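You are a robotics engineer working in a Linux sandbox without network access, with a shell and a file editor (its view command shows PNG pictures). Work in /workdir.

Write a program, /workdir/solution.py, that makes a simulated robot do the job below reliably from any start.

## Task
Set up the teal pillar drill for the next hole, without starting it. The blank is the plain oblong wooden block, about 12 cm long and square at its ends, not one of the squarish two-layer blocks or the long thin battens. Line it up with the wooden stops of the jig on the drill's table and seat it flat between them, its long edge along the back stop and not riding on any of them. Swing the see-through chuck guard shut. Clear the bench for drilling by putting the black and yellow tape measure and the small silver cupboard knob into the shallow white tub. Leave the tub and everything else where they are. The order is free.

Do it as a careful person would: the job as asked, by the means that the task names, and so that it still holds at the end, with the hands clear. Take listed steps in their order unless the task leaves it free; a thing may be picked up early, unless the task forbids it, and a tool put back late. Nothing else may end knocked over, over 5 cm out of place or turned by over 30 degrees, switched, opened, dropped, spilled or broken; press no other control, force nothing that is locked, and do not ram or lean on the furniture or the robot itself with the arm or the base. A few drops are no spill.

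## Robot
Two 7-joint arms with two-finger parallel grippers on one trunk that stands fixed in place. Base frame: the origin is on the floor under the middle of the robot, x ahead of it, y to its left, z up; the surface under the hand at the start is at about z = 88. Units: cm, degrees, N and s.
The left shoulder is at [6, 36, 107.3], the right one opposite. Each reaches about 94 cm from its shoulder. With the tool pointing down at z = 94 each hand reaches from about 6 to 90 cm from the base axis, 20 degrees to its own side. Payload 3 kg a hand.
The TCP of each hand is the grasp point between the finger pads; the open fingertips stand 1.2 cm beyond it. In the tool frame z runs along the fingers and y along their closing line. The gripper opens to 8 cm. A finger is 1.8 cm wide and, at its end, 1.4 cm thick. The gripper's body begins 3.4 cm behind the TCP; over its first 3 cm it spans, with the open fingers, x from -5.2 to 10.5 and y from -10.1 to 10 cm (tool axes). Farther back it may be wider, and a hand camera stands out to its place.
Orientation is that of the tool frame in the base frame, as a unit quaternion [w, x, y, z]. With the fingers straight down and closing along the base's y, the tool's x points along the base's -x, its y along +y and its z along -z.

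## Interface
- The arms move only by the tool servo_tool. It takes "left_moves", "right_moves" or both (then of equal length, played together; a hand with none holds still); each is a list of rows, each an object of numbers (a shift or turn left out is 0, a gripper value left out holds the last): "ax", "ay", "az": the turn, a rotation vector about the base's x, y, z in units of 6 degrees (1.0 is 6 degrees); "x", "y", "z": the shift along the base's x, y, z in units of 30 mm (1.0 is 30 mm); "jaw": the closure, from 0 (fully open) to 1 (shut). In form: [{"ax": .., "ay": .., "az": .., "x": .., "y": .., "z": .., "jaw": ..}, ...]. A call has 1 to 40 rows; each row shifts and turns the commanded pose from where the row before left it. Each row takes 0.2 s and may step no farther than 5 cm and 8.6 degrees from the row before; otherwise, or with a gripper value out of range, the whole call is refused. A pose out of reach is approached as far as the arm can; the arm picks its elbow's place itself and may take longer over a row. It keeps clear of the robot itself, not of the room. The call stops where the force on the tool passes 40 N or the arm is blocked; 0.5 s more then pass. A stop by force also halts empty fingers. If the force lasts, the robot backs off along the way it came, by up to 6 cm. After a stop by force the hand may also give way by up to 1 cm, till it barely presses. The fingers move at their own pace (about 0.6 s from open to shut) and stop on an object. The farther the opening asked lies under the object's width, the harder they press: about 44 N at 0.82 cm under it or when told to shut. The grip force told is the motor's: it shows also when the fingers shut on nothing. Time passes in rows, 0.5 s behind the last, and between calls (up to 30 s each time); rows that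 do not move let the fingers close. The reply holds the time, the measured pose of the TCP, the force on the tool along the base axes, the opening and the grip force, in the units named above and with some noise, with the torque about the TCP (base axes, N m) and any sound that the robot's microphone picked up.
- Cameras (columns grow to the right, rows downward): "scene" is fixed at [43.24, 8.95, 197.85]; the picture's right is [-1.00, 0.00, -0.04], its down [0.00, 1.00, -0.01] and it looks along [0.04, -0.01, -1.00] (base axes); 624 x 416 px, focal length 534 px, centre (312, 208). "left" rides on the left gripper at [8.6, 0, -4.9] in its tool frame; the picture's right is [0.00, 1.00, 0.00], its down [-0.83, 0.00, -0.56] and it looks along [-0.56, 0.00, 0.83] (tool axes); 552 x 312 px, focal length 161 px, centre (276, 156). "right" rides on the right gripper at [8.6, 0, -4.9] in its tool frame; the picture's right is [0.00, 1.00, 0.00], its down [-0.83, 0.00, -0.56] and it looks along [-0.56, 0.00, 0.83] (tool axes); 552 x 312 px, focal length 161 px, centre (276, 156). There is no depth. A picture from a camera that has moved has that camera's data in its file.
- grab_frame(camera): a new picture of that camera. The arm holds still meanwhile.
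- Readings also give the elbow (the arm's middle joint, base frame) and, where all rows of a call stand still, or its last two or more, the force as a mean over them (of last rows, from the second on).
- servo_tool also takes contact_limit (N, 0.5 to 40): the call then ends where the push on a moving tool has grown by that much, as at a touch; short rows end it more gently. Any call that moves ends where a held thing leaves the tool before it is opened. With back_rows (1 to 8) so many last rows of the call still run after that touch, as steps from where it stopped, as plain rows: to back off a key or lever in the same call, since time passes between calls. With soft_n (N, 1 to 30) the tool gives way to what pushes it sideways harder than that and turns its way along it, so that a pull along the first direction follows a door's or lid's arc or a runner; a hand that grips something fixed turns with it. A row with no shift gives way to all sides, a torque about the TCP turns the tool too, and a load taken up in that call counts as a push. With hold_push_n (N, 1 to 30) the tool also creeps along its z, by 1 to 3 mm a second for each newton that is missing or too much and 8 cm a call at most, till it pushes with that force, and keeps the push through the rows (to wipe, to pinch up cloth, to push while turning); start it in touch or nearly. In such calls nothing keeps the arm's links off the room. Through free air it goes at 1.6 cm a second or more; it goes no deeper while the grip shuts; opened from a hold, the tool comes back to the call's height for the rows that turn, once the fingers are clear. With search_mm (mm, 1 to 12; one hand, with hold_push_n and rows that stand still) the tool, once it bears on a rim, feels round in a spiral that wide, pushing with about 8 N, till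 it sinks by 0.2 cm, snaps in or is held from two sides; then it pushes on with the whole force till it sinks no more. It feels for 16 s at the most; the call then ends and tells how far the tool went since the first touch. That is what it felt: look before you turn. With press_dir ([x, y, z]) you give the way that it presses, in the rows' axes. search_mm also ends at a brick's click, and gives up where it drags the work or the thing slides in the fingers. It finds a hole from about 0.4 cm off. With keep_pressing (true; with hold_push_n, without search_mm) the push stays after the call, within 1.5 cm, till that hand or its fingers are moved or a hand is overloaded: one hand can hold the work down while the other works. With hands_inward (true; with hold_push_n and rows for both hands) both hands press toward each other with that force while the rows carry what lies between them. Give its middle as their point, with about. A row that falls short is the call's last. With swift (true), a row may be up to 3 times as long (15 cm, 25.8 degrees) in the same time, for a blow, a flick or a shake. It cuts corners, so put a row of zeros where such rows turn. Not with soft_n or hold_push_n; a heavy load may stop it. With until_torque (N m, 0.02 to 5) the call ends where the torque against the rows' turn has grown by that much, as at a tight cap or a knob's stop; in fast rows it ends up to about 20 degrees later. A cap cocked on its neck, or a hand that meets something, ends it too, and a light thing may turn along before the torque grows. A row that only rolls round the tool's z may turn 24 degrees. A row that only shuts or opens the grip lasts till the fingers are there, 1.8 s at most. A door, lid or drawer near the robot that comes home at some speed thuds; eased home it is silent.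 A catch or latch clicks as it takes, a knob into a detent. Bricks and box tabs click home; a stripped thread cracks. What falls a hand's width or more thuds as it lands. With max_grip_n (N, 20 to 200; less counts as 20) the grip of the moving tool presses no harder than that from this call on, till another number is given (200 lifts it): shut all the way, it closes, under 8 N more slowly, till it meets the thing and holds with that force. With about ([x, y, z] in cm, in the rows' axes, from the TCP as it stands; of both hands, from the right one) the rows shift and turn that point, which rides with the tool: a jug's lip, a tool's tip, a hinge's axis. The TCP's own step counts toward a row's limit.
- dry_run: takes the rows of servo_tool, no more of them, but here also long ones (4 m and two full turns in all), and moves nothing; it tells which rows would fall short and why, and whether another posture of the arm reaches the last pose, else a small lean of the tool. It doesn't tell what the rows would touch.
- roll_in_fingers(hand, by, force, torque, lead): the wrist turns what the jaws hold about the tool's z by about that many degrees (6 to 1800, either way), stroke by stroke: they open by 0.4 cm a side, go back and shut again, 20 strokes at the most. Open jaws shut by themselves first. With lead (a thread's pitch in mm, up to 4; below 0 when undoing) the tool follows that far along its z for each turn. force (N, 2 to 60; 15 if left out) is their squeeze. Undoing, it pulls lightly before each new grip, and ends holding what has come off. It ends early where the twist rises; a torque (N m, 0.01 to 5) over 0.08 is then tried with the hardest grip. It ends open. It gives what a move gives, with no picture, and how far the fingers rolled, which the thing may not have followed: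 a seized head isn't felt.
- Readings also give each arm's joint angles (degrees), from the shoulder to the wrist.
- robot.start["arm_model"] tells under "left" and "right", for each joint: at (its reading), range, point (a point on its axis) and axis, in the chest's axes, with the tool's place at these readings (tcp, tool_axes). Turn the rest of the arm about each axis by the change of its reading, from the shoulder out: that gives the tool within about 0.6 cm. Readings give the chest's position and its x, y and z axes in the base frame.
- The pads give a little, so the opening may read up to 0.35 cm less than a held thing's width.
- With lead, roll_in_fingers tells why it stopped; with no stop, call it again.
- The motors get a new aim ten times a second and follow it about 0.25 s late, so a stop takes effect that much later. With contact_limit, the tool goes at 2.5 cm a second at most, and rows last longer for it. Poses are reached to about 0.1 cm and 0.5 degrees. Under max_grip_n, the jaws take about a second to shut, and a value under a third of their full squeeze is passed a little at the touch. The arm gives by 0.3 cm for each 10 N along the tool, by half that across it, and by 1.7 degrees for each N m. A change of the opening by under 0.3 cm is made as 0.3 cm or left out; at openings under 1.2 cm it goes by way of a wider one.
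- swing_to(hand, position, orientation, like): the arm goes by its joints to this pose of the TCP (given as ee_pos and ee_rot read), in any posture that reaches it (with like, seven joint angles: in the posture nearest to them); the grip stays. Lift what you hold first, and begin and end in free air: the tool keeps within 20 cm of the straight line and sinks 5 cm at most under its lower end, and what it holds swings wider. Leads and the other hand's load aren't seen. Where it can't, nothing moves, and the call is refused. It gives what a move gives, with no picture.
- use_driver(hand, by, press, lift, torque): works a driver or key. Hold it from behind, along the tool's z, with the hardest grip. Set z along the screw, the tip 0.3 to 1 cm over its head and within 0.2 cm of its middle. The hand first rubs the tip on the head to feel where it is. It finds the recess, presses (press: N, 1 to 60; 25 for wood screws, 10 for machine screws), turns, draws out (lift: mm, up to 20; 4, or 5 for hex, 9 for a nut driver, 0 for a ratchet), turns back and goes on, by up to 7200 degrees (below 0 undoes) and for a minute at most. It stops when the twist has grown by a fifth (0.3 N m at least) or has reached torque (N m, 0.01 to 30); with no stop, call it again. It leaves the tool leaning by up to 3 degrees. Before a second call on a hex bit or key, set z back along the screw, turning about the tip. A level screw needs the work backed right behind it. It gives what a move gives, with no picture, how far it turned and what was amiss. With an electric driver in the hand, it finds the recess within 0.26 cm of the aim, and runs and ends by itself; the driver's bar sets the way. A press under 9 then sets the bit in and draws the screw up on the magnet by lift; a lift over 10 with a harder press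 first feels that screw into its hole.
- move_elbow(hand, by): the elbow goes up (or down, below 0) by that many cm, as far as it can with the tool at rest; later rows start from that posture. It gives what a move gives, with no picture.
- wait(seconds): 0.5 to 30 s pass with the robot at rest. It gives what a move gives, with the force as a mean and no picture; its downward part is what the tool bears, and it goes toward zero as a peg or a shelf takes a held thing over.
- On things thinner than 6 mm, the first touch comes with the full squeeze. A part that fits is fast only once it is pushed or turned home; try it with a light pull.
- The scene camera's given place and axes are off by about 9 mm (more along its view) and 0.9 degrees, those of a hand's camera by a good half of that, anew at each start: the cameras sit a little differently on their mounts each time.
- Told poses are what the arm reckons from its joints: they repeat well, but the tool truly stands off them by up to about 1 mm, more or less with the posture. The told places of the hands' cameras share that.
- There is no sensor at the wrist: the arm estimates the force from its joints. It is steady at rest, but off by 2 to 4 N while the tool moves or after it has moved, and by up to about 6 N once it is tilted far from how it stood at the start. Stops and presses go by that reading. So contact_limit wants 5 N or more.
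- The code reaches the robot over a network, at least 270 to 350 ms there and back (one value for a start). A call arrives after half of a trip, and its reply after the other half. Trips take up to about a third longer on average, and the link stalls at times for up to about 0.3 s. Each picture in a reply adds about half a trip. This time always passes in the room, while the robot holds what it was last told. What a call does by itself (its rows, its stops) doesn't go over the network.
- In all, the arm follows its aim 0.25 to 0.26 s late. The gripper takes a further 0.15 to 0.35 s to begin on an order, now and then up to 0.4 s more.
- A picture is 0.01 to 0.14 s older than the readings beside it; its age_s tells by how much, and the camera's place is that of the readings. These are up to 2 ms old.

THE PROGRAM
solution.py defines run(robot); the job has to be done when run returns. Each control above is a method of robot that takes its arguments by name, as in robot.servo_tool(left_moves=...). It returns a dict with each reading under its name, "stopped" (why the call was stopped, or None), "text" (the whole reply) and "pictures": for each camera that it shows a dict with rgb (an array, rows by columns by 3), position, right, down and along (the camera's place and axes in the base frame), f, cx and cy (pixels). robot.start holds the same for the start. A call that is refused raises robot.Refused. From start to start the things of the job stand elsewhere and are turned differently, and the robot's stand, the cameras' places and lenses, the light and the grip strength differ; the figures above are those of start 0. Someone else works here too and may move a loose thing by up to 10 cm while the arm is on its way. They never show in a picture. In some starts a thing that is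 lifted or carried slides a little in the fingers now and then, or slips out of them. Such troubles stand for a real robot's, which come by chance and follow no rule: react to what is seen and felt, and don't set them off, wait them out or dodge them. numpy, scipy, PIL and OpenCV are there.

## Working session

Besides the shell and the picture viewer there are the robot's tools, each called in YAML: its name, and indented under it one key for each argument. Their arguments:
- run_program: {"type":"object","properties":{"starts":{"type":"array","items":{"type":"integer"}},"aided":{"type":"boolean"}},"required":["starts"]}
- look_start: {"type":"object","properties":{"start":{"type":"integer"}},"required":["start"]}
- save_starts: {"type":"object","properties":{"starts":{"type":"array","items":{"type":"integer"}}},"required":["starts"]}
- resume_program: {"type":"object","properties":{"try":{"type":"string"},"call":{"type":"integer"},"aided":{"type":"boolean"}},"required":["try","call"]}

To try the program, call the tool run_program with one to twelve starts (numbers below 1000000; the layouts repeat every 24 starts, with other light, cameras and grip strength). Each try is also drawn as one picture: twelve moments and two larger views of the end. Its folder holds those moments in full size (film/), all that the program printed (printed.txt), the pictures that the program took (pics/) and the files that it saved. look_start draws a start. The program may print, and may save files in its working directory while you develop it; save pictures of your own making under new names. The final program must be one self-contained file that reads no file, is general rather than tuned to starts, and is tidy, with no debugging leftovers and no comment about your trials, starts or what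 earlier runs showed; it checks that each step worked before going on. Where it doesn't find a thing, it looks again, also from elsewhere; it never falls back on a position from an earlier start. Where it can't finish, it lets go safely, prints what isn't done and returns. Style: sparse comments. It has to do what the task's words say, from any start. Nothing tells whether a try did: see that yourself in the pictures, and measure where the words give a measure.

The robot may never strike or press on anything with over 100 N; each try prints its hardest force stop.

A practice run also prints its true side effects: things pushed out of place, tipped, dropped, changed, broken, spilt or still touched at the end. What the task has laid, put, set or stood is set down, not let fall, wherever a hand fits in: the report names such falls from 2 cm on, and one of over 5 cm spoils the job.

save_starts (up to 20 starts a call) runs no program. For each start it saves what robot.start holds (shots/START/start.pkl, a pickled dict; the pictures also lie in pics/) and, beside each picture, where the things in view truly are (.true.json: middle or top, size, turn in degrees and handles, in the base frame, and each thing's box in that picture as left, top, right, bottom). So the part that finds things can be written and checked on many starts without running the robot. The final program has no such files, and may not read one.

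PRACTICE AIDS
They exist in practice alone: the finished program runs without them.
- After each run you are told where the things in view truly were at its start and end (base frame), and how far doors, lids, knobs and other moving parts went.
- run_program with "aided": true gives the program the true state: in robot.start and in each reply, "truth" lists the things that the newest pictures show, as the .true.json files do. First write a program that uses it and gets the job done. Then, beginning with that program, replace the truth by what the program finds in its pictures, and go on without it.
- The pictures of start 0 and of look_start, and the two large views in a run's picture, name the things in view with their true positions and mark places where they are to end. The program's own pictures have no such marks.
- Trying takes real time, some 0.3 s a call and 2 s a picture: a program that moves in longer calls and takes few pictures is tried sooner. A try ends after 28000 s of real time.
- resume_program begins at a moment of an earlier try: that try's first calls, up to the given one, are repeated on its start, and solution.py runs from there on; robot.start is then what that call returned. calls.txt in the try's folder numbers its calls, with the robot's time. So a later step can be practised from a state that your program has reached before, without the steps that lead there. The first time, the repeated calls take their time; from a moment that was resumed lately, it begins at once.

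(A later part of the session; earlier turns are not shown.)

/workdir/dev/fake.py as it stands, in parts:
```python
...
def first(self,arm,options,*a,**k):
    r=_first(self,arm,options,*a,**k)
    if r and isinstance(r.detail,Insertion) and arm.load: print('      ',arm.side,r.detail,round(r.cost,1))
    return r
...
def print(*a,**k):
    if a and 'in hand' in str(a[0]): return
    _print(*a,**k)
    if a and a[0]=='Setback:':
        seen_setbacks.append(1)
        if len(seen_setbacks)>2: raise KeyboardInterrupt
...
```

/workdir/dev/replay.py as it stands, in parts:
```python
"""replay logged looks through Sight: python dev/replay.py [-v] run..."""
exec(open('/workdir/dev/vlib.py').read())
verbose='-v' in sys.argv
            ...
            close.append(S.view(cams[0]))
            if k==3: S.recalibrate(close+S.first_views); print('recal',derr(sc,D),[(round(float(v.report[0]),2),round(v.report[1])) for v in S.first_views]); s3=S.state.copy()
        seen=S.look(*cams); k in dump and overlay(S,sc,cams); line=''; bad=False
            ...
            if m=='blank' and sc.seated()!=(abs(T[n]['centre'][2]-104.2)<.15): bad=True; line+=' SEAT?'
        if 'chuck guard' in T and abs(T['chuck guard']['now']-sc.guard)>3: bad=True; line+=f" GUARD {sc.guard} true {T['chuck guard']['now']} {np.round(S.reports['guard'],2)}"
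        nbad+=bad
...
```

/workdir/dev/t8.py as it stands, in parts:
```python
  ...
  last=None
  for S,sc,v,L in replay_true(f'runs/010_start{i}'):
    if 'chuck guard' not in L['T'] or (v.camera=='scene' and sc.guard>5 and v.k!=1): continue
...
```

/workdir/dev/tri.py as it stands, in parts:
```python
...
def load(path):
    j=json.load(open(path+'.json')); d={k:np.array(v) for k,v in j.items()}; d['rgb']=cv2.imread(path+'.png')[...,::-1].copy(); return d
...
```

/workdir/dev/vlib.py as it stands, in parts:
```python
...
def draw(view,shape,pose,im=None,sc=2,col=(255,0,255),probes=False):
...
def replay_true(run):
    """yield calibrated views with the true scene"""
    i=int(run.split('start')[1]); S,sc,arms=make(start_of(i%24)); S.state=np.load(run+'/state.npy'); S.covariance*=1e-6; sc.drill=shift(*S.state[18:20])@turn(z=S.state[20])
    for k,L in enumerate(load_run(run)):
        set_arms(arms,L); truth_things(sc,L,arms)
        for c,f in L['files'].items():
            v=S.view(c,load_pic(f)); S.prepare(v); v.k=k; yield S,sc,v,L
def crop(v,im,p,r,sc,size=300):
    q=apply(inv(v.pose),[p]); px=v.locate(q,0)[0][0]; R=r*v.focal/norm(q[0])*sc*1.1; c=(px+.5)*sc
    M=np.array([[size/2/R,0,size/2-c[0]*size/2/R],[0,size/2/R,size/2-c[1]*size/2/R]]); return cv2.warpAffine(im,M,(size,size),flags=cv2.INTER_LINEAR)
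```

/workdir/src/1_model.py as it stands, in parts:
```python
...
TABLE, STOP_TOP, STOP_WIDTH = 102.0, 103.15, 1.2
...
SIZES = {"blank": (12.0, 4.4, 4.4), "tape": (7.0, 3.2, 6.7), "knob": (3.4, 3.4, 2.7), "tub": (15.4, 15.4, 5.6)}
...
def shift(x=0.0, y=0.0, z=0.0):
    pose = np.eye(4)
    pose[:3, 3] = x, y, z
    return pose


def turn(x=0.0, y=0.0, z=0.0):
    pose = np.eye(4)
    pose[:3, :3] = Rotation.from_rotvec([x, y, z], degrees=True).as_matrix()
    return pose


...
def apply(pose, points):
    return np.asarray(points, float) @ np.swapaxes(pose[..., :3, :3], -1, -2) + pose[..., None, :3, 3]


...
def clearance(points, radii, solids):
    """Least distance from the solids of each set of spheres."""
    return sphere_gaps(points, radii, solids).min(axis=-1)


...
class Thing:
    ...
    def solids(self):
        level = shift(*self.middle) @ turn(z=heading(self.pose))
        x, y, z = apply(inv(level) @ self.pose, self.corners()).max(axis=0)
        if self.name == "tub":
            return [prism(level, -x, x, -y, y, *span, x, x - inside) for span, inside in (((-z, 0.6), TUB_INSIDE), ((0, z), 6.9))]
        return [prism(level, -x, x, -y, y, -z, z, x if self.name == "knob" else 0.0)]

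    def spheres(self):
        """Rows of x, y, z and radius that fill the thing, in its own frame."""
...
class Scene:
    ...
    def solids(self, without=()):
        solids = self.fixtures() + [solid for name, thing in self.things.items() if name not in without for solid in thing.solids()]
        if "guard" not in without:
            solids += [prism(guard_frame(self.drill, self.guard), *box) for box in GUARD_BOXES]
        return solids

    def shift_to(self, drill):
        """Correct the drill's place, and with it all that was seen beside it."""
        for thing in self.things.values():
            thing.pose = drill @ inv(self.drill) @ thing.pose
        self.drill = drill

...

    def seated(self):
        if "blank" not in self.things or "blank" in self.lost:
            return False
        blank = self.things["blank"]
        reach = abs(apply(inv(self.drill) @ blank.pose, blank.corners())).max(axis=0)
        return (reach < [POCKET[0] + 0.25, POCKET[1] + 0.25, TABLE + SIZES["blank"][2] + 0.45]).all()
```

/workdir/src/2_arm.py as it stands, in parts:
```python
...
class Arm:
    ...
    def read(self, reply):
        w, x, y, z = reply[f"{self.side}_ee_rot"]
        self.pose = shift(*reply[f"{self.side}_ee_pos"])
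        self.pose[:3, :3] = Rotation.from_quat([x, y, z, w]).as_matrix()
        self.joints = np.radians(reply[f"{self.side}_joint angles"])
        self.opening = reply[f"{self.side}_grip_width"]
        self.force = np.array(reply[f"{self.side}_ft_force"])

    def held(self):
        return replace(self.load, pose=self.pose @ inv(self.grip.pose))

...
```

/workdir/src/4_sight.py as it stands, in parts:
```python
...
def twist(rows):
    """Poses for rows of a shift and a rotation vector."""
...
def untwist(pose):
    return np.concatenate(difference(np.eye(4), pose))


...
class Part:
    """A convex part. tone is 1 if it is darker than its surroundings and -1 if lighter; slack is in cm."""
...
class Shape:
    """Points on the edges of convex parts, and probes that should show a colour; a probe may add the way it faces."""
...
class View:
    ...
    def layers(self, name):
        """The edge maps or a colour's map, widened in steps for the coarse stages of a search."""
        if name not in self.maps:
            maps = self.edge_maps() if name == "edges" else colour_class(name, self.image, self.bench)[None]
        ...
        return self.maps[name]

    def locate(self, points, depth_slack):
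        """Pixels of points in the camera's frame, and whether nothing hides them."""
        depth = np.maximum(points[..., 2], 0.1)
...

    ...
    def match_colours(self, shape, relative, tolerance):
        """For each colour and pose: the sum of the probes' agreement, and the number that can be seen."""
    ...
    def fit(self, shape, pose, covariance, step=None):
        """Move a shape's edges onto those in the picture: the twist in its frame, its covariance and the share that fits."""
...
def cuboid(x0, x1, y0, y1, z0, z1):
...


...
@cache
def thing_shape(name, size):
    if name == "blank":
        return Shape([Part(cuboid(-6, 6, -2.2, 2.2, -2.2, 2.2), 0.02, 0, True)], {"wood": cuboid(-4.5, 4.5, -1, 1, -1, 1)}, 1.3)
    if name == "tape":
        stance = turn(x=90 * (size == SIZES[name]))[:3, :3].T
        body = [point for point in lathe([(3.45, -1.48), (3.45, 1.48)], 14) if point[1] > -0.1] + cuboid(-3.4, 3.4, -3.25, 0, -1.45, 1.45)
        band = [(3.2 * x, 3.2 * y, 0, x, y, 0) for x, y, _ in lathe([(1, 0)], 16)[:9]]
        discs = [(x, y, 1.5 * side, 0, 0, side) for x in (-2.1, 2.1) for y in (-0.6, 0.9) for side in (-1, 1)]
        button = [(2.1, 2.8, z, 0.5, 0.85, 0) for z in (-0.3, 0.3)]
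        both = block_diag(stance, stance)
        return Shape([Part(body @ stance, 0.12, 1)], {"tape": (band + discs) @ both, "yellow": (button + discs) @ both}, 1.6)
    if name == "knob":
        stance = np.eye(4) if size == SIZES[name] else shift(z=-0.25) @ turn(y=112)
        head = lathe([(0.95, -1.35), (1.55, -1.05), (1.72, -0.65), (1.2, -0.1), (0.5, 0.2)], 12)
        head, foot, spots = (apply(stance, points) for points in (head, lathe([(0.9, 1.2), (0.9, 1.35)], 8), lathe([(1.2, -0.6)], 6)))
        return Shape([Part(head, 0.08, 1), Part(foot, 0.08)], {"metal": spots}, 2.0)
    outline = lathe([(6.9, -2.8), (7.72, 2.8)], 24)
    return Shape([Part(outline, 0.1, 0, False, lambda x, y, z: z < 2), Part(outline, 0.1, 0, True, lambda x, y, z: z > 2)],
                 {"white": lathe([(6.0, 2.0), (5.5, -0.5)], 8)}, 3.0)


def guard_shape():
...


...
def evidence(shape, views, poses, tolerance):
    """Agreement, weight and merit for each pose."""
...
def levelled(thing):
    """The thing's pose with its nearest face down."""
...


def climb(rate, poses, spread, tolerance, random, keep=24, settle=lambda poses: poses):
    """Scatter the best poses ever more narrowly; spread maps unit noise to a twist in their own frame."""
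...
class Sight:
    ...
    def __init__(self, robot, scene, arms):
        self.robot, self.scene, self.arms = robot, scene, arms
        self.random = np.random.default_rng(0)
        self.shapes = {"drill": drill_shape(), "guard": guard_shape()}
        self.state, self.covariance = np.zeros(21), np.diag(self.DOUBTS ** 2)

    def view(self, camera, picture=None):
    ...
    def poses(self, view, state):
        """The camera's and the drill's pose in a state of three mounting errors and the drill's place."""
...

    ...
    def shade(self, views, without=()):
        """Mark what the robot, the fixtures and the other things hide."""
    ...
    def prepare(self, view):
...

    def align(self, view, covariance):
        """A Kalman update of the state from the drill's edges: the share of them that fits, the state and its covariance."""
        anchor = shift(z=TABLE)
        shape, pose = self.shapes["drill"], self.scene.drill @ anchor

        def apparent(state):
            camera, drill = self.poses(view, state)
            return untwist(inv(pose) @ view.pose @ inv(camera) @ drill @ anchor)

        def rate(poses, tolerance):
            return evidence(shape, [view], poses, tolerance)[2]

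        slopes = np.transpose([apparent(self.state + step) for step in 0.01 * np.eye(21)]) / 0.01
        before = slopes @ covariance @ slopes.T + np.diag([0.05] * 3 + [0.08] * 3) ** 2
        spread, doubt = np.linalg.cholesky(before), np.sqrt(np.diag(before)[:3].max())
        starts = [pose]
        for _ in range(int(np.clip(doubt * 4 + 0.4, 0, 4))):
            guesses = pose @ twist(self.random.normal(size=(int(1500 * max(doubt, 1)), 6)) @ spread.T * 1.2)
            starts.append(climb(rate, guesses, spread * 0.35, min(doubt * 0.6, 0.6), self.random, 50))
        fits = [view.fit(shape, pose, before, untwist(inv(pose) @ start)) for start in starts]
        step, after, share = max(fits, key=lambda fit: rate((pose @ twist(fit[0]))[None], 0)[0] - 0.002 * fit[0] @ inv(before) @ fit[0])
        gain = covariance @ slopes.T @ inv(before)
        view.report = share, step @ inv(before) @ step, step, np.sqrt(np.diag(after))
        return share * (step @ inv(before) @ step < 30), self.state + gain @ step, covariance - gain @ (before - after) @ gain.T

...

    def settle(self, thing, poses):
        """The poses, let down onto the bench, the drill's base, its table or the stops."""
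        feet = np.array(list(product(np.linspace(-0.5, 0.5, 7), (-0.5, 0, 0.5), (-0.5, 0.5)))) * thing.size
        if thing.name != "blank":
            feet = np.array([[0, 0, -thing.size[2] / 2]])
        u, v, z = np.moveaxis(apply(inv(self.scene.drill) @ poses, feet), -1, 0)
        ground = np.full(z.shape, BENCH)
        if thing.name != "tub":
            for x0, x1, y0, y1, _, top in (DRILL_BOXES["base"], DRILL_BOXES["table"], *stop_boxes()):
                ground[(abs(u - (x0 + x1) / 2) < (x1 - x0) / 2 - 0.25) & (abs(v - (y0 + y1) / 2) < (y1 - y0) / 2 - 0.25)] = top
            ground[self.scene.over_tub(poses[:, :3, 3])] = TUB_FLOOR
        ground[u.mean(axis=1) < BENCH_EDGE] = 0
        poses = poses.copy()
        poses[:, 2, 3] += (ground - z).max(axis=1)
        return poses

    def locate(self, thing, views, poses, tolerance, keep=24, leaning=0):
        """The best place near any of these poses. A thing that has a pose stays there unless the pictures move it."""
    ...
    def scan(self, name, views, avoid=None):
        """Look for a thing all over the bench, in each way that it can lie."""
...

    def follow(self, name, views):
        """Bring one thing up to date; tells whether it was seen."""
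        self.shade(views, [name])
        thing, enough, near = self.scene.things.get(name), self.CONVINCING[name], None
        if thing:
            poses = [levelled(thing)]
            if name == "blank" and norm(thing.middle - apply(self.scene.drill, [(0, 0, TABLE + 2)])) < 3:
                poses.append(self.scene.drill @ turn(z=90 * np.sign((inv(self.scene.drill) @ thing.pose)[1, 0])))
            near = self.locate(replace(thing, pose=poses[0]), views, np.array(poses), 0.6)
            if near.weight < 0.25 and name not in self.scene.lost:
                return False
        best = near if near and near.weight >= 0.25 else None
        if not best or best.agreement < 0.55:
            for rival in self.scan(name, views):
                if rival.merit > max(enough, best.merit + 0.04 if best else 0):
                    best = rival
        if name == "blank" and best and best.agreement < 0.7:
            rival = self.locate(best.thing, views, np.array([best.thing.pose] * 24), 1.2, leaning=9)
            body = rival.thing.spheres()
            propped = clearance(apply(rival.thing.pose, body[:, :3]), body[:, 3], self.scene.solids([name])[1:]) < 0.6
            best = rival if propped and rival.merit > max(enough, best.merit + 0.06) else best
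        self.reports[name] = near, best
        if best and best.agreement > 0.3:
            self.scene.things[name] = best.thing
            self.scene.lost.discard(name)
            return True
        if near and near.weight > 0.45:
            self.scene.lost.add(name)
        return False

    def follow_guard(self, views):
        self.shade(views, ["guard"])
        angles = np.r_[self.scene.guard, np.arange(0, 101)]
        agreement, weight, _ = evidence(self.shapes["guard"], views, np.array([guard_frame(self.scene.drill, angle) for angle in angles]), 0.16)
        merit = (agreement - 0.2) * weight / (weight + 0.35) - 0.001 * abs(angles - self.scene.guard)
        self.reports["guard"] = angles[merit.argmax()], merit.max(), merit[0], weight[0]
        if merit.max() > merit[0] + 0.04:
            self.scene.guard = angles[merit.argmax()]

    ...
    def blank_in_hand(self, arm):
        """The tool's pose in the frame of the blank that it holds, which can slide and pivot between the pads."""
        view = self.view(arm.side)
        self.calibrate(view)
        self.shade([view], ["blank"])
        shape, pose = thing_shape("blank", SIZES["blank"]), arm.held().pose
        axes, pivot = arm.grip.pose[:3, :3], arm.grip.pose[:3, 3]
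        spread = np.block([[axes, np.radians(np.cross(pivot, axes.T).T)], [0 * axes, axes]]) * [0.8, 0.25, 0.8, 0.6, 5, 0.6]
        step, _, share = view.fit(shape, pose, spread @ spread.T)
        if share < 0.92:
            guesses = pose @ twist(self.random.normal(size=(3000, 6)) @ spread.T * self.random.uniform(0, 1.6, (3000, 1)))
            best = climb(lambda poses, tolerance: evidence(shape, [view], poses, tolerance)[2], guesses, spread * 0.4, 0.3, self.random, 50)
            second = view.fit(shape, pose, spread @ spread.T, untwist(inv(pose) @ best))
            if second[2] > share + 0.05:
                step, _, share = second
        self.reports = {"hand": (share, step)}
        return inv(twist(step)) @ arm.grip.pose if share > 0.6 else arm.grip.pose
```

View /workdir/view/a.png

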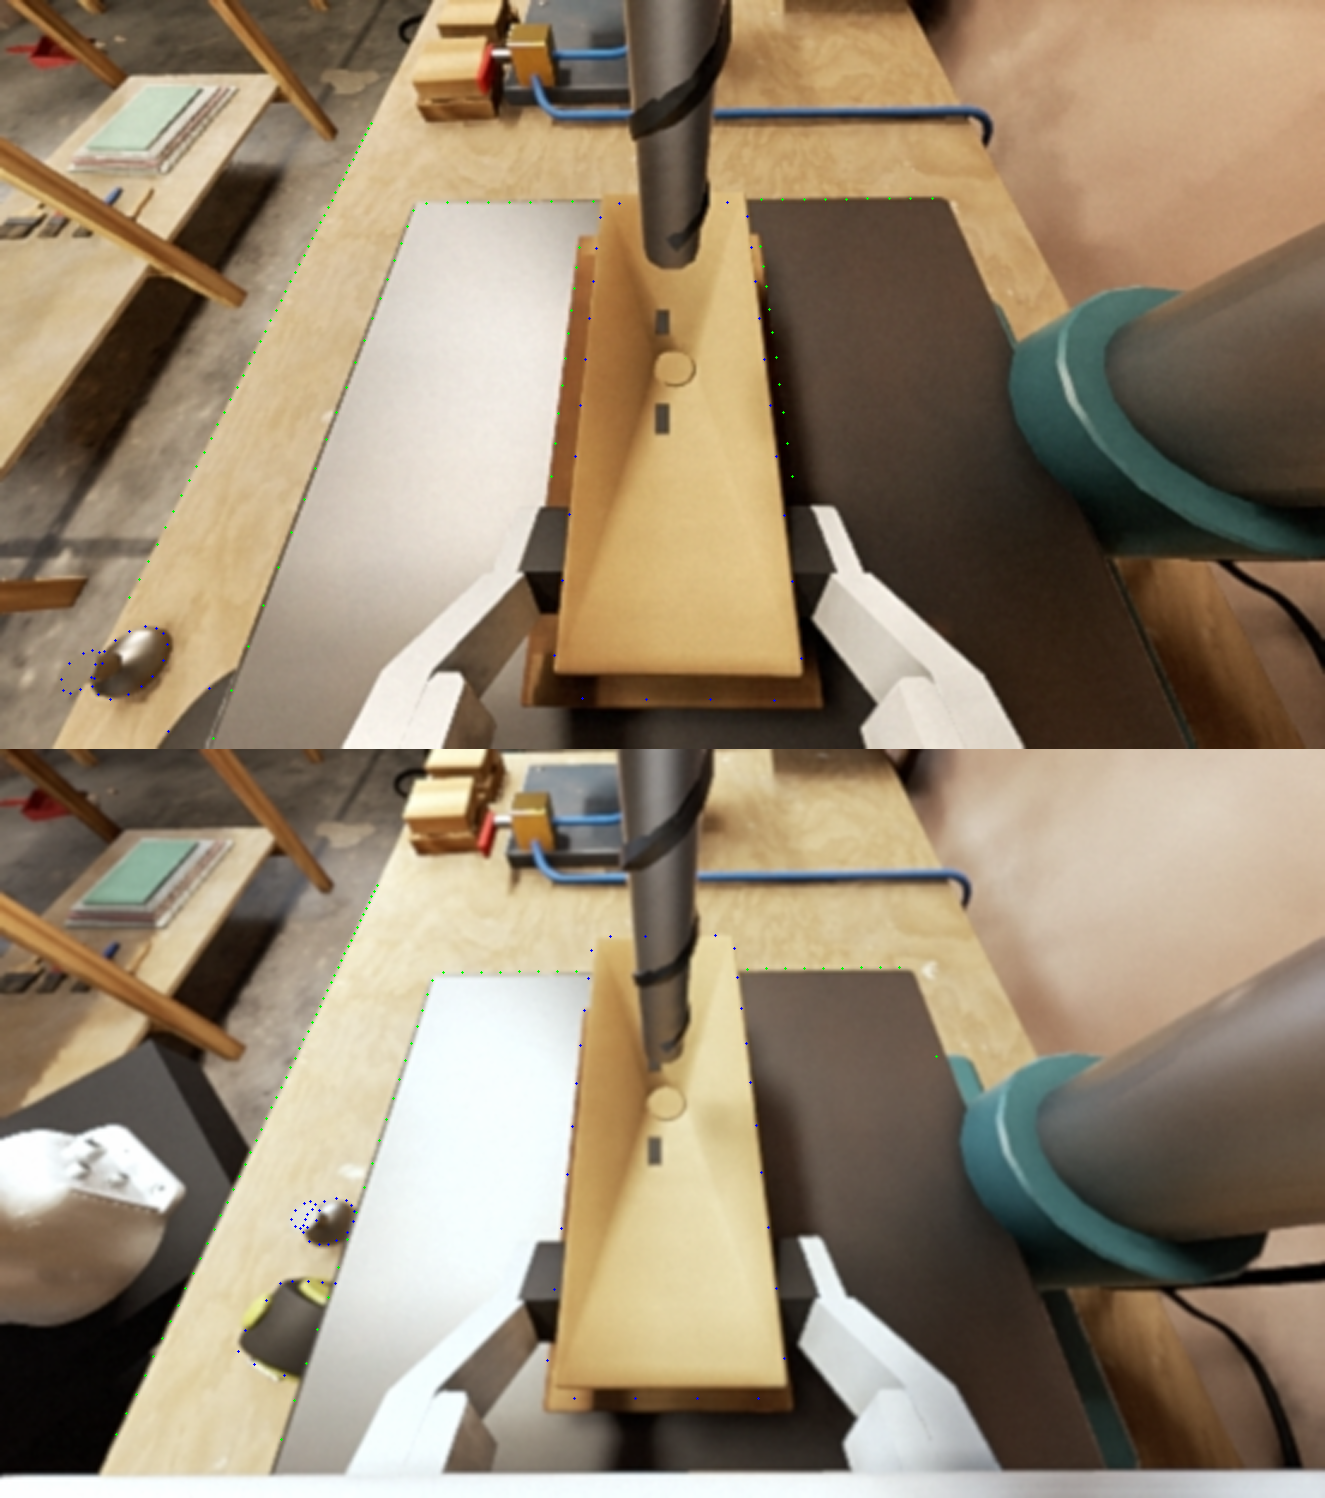

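```bash
cd /workdir && python - <<'EOF'
p='/workdir/src/4_sight.py'; s=open(p).read()
a=s.index('    def align(self, view, covariance):'); b=s.index('    def settle(self')
s=s[:a]+'''    def best_fit(self, view, shape, pose, covariance):
        """Like View.fit, but from several starts if the pose is in doubt."""
        def rate(poses, tolerance):
            return evidence(shape, [view], poses, tolerance)[2]

        spread, doubt = np.linalg.cholesky(covariance), np.sqrt(np.diag(covariance)[:3].max())
        starts = [pose]
        for _ in range(int(np.clip(doubt * 4 + 0.4, 0, 4))):
            guesses = pose @ twist(self.random.normal(size=(int(1500 * max(doubt, 1)), 6)) @ spread.T * 1.2)
            starts.append(climb(rate, guesses, spread * 0.35, min(doubt * 0.6, 0.6), self.random, 50))
        fits = [view.fit(shape, pose, covariance, untwist(inv(pose) @ start)) for start in starts]
        return max(fits, key=lambda fit: rate((pose @ twist(fit[0]))[None], 0)[0] - 0.002 * fit[0] @ inv(covariance) @ fit[0])

    def align(self, view, covariance):
        """A Kalman update from the drill's edges: the share of them that fits, the new state and its covariance."""
        pose = self.scene.drill @ shift(z=TABLE)

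        def apparent(state):
            camera, drill = self.poses(view, state)
            return untwist(inv(pose) @ view.pose @ inv(camera) @ drill @ shift(z=TABLE))

        slopes = np.transpose([apparent(self.state + step) for step in 0.01 * np.eye(21)]) / 0.01
        before = slopes @ covariance @ slopes.T + np.diag([0.05] * 3 + [0.08] * 3) ** 2
        step, after, share = self.best_fit(view, self.shapes["drill"], pose, before)
        gain = covariance @ slopes.T @ inv(before)
        view.report = share, step @ inv(before) @ step, step, np.sqrt(np.diag(after))
        return share * (step @ inv(before) @ step < 30), self.state + gain @ step, covariance - gain @ (before - after) @ gain.T

    def calibrate(self, view):
        """Learn from a picture, doubting its camera anew if it fits badly. The fixed camera has only one thing to tell."""
        self.prepare(view)
        share, state, covariance = self.align(view, self.covariance)
        if share < 0.8 and evidence(self.shapes["drill"], [view], (self.scene.drill @ shift(z=TABLE))[None], 0)[1] > 0.3:
            own = np.arange(21) // 6 == self.CAMERAS.index(view.camera)
            second = self.align(view, self.covariance + np.diag(own * self.DOUBTS ** 2))
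            if second[0] > max(share + 0.15, 0.88):
                share, state, covariance = second
                self.fitted.discard(view.camera)
        if share > 0.75 and not (view.camera == "scene" and "scene" in self.fitted):
            self.state, self.covariance = state, covariance
            self.scene.shift_to(self.poses(view, state)[1])
            self.fitted.add(view.camera)
            self.prepare(view)
        return share > 0.75

    def recalibrate(self, views):
        """Start afresh from these views, the clearest first."""
        self.state[:18], self.covariance, self.fitted, self.first_views = 0, np.diag(self.DOUBTS ** 2), set(), views
        for view in [view for view in views if not self.calibrate(view)]:
            self.calibrate(view)

'''+s[b:]
s=s.replace('''        self.state, self.covariance = np.zeros(21), np.diag(self.DOUBTS ** 2)
''','''        self.state, self.covariance, self.fitted, self.first_views = np.zeros(21), None, set(), []
''')
s=s.replace('''"guard": guard_shape()}''','''"guard": guard_shape(), "blank": blank_shape(0.5)}''')
s=s.replace('''@cache
def thing_shape(name, size):
    if name == "blank":
        return Shape([Part(cuboid(-6, 6, -2.2, 2.2, -2.2, 2.2), 0.02, 0, True)], {"wood": cuboid(-4.5, 4.5, -1, 1, -1, 1)}, 1.3)
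''','''def blank_shape(spacing):
    return Shape([Part(cuboid(-6, 6, -2.2, 2.2, -2.2, 2.2), 0.02, 0, True)], {"wood": cuboid(-4.5, 4.5, -1, 1, -1, 1)}, spacing)


@cache
def thing_shape(name, size):
    if name == "blank":
        return blank_shape(1.3)
''')
a=s.index('    def follow(self, name'); b=s.index('    def follow_guard')
s=s[:a]+'''    def judge_blank(self, sighting, views):
        """From close by: whether the blank is rather propped up on something, or lies in the jig."""
        thing, best = sighting.thing, sighting
        if sighting.agreement < 0.7:
            leaning = self.locate(thing, views, np.array([thing.pose] * 24), 1.2, leaning=9)
            body = thing.spheres()
            propped = clearance(apply(leaning.thing.pose, body[:, :3]), body[:, 3], self.scene.solids(["blank"])[1:]) < 0.6
            if propped and leaning.merit > max(self.CONVINCING["blank"], best.merit + 0.06):
                best = leaning
        if self.scene.near_jig(thing):
            pose = self.scene.drill @ shift(z=TABLE + thing.size[2] / 2) @ turn(z=90)
            seated = self.locate(replace(thing, pose=pose), views, pose[None], 0.2)
            if seated.merit > best.merit - (0.12 if self.scene.seated() else 0.02):
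                best = seated
        return best

    def follow(self, name, views):
        """Bring one thing up to date; tells whether it was seen. How the blank lies in the jig shows only from close by."""
        def close(thing):
            return [view for view in views if norm(view.pose[:3, 3] - thing.middle) < 42]

        self.shade(views, [name])
        thing, near = self.scene.things.get(name), None
        if thing:
            if name == "blank" and self.scene.seated():
                views = close(thing)
            near = self.locate(replace(thing, pose=levelled(thing)), views, levelled(thing)[None], 0.6)
            if near.weight < 0.25 and name not in self.scene.lost:
                return False
        best = near if near and near.weight >= 0.25 else None
        if not best or best.agreement < 0.55:
            for rival in self.scan(name, views):
                if rival.merit > max(self.CONVINCING[name], best.merit + 0.04 if best else 0):
                    best = rival
        if best and name == "blank" and close(best.thing):
            best = self.judge_blank(best, close(best.thing))
        self.reports[name] = near, best
        if best and best.agreement > 0.3:
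            self.scene.things[name] = best.thing
            if close(best.thing) or not self.scene.near_jig(best.thing):
                self.scene.lost.discard(name)
                return True
        elif not near or near.weight < 0.45:
            return False
        self.scene.lost.add(name)
        return False

'''+s[b:]
s=s.replace('''        if merit.max() > merit[0] + 0.04:
''','''        if merit.max() > merit[0] + 0.04 and abs(angles[merit.argmax()] - angles[0]) > 6:
''')
a=s.index('        shape, pose = thing_shape("blank", SIZES'); b=s.index('        self.reports = {"hand"')
s=s[:a]+'''        axes, pivot = arm.grip.pose[:3, :3], arm.grip.pose[:3, 3]
        spread = np.block([[axes, np.radians(np.cross(pivot, axes.T).T)], [0 * axes, axes]]) * [0.7, 0.25, 0.7, 0.6, 5, 0.6]
        step, _, share = self.best_fit(view, self.shapes["blank"], arm.held().pose, spread @ spread.T)
'''+s[b:]
open(p,'w').write(s)
p='/workdir/src/1_model.py'; s=open(p).read()
s=s.replace('''    def seated(self):''','''    def near_jig(self, thing):
        return norm(thing.middle - apply(self.drill, [(0, 0, STOP_TOP)])) < 8

    def seated(self):''')
open(p,'w').write(s)
p='/workdir/dev/replay.py'; s=open(p).read()
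s=s.replace("S.recalibrate(close+S.first_views)","S.recalibrate(close+[S.view('scene')]+S.first_views)").replace("-sc.guard)>3","-sc.guard)>6")
open(p,'w').write(s)
EOF
export OMP_NUM_THREADS=1; (python dev/replay.py runs/010_start{2,3,5} > /tmp/a.txt 2>&1 & python dev/replay.py runs/010_start{7,11,14} > /tmp/b.txt 2>&1; wait); cat /tmp/a.txt /tmp/b.txt
```

```text
===== runs/010_start2
drill True 39 [-0.24  0.33  0.34] [0.92, 0.99, 0.75]
1 s  | blank a0.64 w0.9 e0.2 y0* | tape a0.57 w0.5 e0.1 y3* | knob LOST | tub a0.80 w0.9 e0.1* 3.0s
2 ls  | blank a0.67 w1.4 e0.2 y-0 | tape a0.63 w1.0 e0.2 y-1 | knob LOST | tub a0.86 w1.1 e0.3 3.2s
recal [-0.05  0.35  0.27] [(0.99, 1), (0.51, 0), (0.87, 1), (0.86, 0), (0.99, 2), (0.76, 2)]
bad 2 hand max err [0.14 0.15 0.15 0.33 1.67 0.22] state change [-0.01  0.01  0.01  0.   -0.04  0.07 -0.22  0.04  0.11  0.05  0.17  0.29] drill [0.01 0.23 0.17] 76s
===== runs/010_start3
drill True 48 [ 0.06 -0.44 -0.32] [0.96, 1.0, 0.88]
recal [-0.04  0.07 -0.05] [(0.89, 0), (0.89, 4), (0.89, 1), (0.91, 1), (0.99, 4), (0.92, 1)]
19 rs  | tape a0.63 w1.0 e0.1 y3 | knob a0.80 w0.5 e0.8 BAD (3.4, 3.4, 2.7) [  2.12 -32.    89.75] 1.000 | tub a0.87 w1.0 e0.5 1.2s
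21 rs  | knob a0.83 w0.4 e0.8 BAD (3.4, 3.4, 2.7) [  2.12 -32.01  89.75] 1.000 | tub a0.81 w1.2 e0.2 1.0s
23 ls  | blank a0.78 w0.9 e0.3 y-1* | tape a0.90 w0.6 e0.8 y-1 BAD (7.0, 3.2, 6.7) [  7.32 -32.16  91.75] 1.000 | knob a0.63 w0.6 e0.7 | tub a0.91 w0.9 e0.5 2.6s
24 s  | tape a0.89 w0.7 e0.8 y0 BAD (7.0, 3.2, 6.7) [  7.32 -32.21  91.75] 1.000 | knob a0.62 w0.6 e0.7 | tub a0.93 w0.9 e0.5 0.7s
bad 4 hand max err [0.06 0.03 0.12 0.34 0.66 0.09] state change [-0.09 -0.17 -0.05 -0.15 -0.01 -0.22 -0.01  0.03 -0.    0.07 -0.   -0.09] drill [-0.    0.09  0.04] 42s
===== runs/010_start5
drill True 46 [-0.22  0.07  0.1 ] [0.96, 0.98, 0.99]
recal [-0.06 -0.05  0.14] [(0.98, 1), (0.99, 7), (0.93, 2), (0.96, 0), (1.0, 1), (0.99, 4)]
bad 0 hand max err [0.11 0.07 0.07 0.51 1.42 0.17] state change [-0.06  0.02  0.04  0.07  0.07  0.12 -0.05  0.07  0.11  0.02  0.01  0.04] drill [-0.04 -0.03  0.02] 45s
===== runs/010_start7
drill True 46 [ 0.37 -0.06 -0.24] [0.95, 0.99, 0.88]
recal [0.13 0.19 0.04] [(0.95, 2), (0.98, 3), (0.99, 2), (0.99, 1), (1.0, 1), (0.94, 4)]
bad 0 hand max err [0.05 0.11 0.11 0.62 1.94 0.19] state change [-0.08 -0.13 -0.02 -0.05 -0.08  0.07 -0.1  -0.11 -0.07 -0.1  -0.03  0.  ] drill [0.12 0.03 0.  ] 45s
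===== runs/010_start11
drill True 43 [-0.53 -0.13  0.16] [0.97, 0.97, 0.93]
recal [0.06 0.18 0.14] [(1.0, 1), (0.93, 4), (0.96, 2), (1.0, 0), (0.95, 4), (0.94, 7)]
26 ls  | blank a0.48 w0.9 e1.2 y1* BAD (12.0, 4.4, 4.4) [  0.19  -0.54 105.35] 1.000 SEAT? | tape a0.84 w0.8 e0.3 y2 | knob a0.81 w0.7 e0.4 | tub a0.91 w0.9 e0.2 1.1s
bad 1 hand max err [0.1  0.05 0.05 0.28 1.93 0.19] state change [ 0.01  0.05  0.    0.1   0.04  0.14 -0.12 -0.08  0.   -0.07  0.1   0.01] drill [0.03 0.25 0.1 ] 35s
===== runs/010_start14
drill True 40 [ 0.13 -0.14 -0.18] [0.88, 0.91, 0.84]
recal [ 0.06 -0.    0.12] [(0.99, 4), (0.99, 12), (0.87, 1), (0.87, 0), (0.91, 5), (0.89, 2)]
bad 0 hand max err [0.06 0.05 0.2  0.14 0.81 0.02] state change [-0.04  0.01  0.01  0.03  0.03  0.02 -0.08  0.11  0.09  0.13  0.11  0.06] drill [0.07 0.02 0.04] 60s
```

```bash
cd /workdir && cat > dev/t7.py <<'EOF'
exec(open('/workdir/dev/vlib.py').read())
ims=[]
for i,ks in eval(sys.argv[1]):
  for S,sc,v,L in replay_true(f'runs/010_start{i}'):
    if v.k not in ks or v.camera=='scene': continue
    S.shade([v],['blank']); th=sc.things['blank']; sh=thing_shape('blank',th.size)
    r=S.locate(th,[v],th.pose[None],.2); P=r.thing.pose
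    im=draw(v,sh,P,sc=3,probes=True); c=crop(v,im,th.middle,10,3,480); cv2.putText(c,f'{r.agreement:.2f} {r.weight:.2f}',(3,20),0,.7,(255,255,255),2)
    print([(float(t[0].round(1)),int(n[0])) for t,n in v.match_colours(sh,(inv(v.pose)@P)[None],.1)],np.exp(v.bench))
    m=cv2.resize(v.layers('edges')[0,:8].max(0),None,fx=3,fy=3,interpolation=cv2.INTER_NEAREST)
    ims.append(np.vstack([c,crop(v,np.dstack([m]*3),th.middle,10,3,480)]))
cv2.imwrite('view/a.png',np.hstack(ims))
EOF
OMP_NUM_THREADS=1 python dev/t7.py "[(11,[17,26]),(3,[23])]"
```

```text
Traceback (most recent call last):
  File "/workdir/dev/t7.py", line 4, in <module>
    for S,sc,v,L in replay_true(f'runs/010_start{i}'):
                    ~~~~~~~~~~~^^^^^^^^^^^^^^^^^^^^^^
  File "<string>", line 28, in replay_true
TypeError: unsupported operand type(s) for *=: 'NoneType' and 'float'
```

View /workdir/view/a.png

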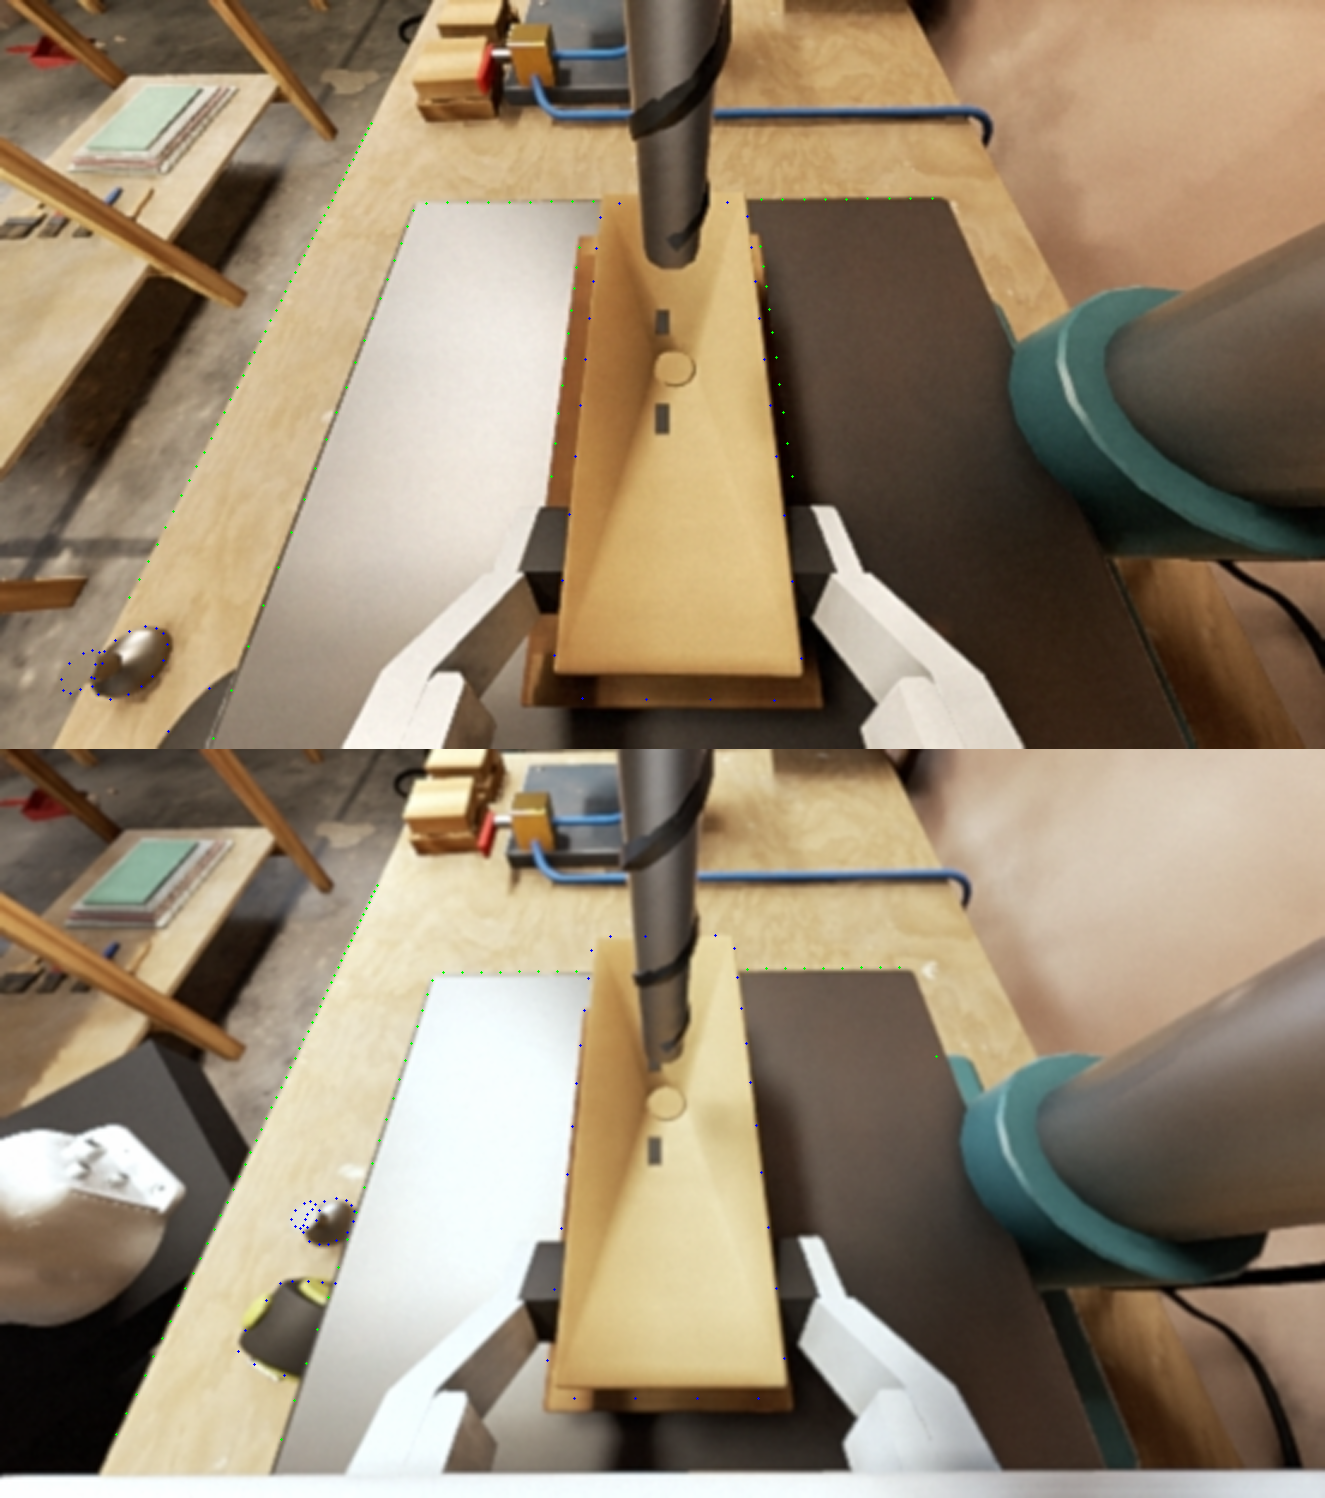

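```bash
cd /workdir && sed -i 's/S.covariance\*=1e-6/S.covariance=np.eye(21)*1e-6/' dev/vlib.py && OMP_NUM_THREADS=1 python dev/t7.py "[(11,[17,26]),(3,[23])]"; OMP_NUM_THREADS=1 python dev/replay.py -d26 runs/010_start11 | tail -3;  python -c "
import numpy as np; np.set_printoptions(suppress=True,linewidth=220,precision=2); print(np.load('/workdir/runs/010_start11/state.npy'))"
```

```text
[(8.0, 8)] [260.98 230.3  178.36]
[(8.0, 8)] [208.39 184.22 138.72]
[(8.0, 8)] [247.29 217.35 162.09]
26 ls  | blank a0.48 w0.9 e1.2 y1* BAD (12.0, 4.4, 4.4) [  0.19  -0.54 105.35] 1.000 SEAT? | tape a0.84 w0.8 e0.3 y2 | knob a0.81 w0.7 e0.4 | tub a0.91 w0.9 e0.2 1.6s
[ -0.15  -0.03   0.39   0.21  -0.75   0.11  -0.43  -0.22   0.64  -0.01   0.66  -0.17  -0.47  -0.09  -0.65   0.16  -1.11  -0.14  92.8  -14.75 -44.9 ]
bad 1 hand max err [0.1  0.05 0.05 0.28 1.93 0.19] state change [ 0.01  0.05  0.    0.1   0.04  0.14 -0.12 -0.08  0.   -0.07  0.1   0.01] drill [0.03 0.25 0.1 ] 33s
[ -0.19   0.14   0.33   0.31  -0.69   0.25  -0.38  -0.     0.53   0.15   0.66   0.1   -0.57  -0.49  -0.5   -0.04  -0.96  -0.05  92.66 -14.85 -45.04]
```

View /workdir/view/a.png

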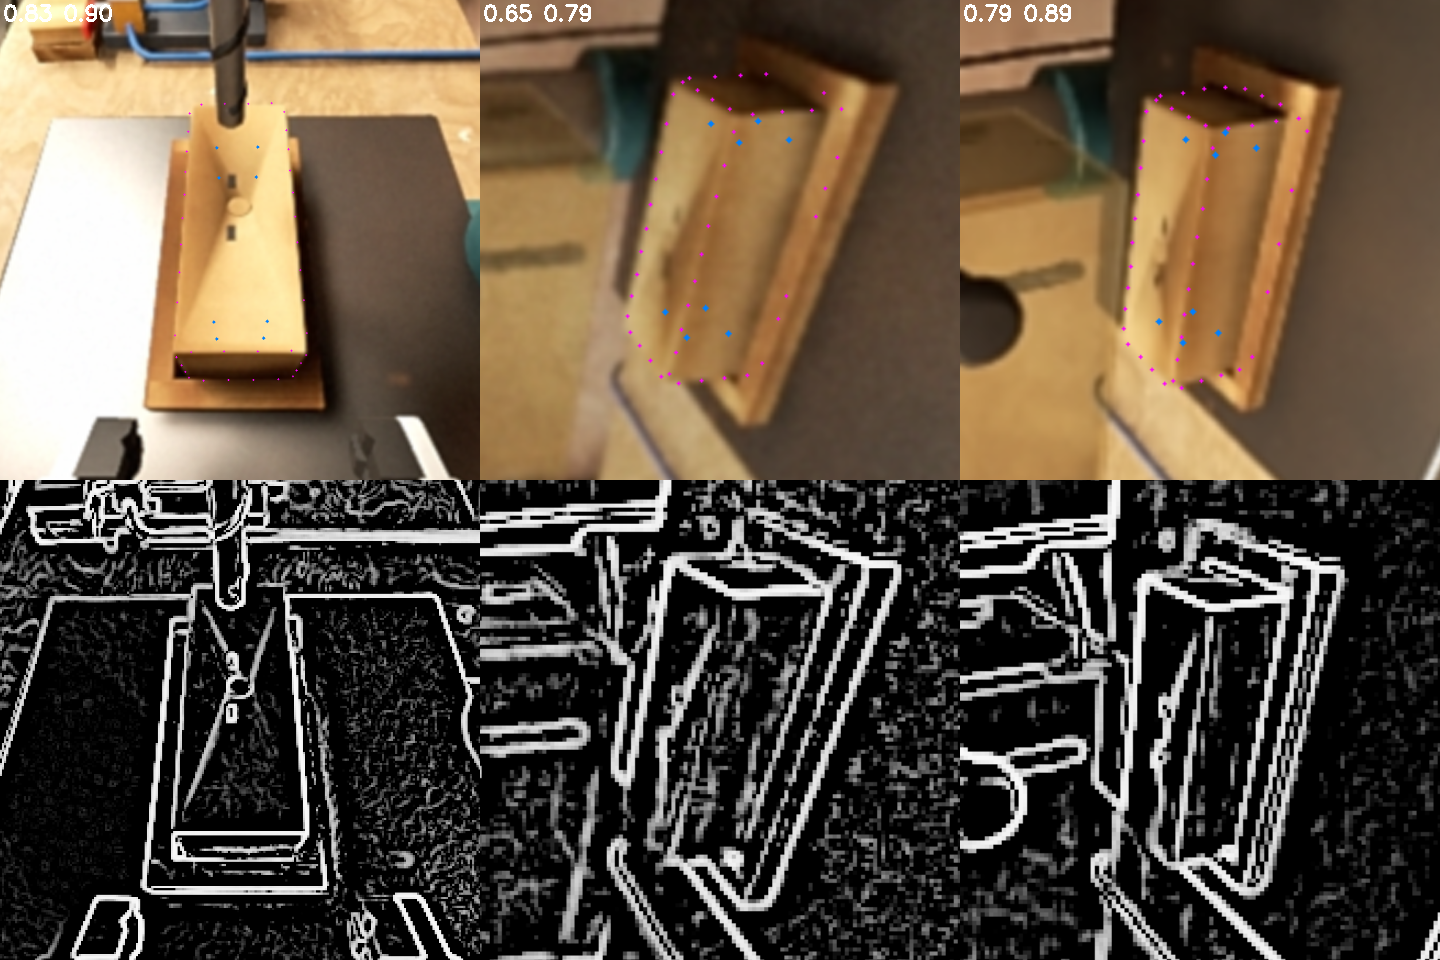

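```bash
cd /workdir && python -c "
import cv2; im=cv2.imread('view/11.png'); cv2.imwrite('view/a.png',im[:600,400:])"
```

```text
(no output)
```

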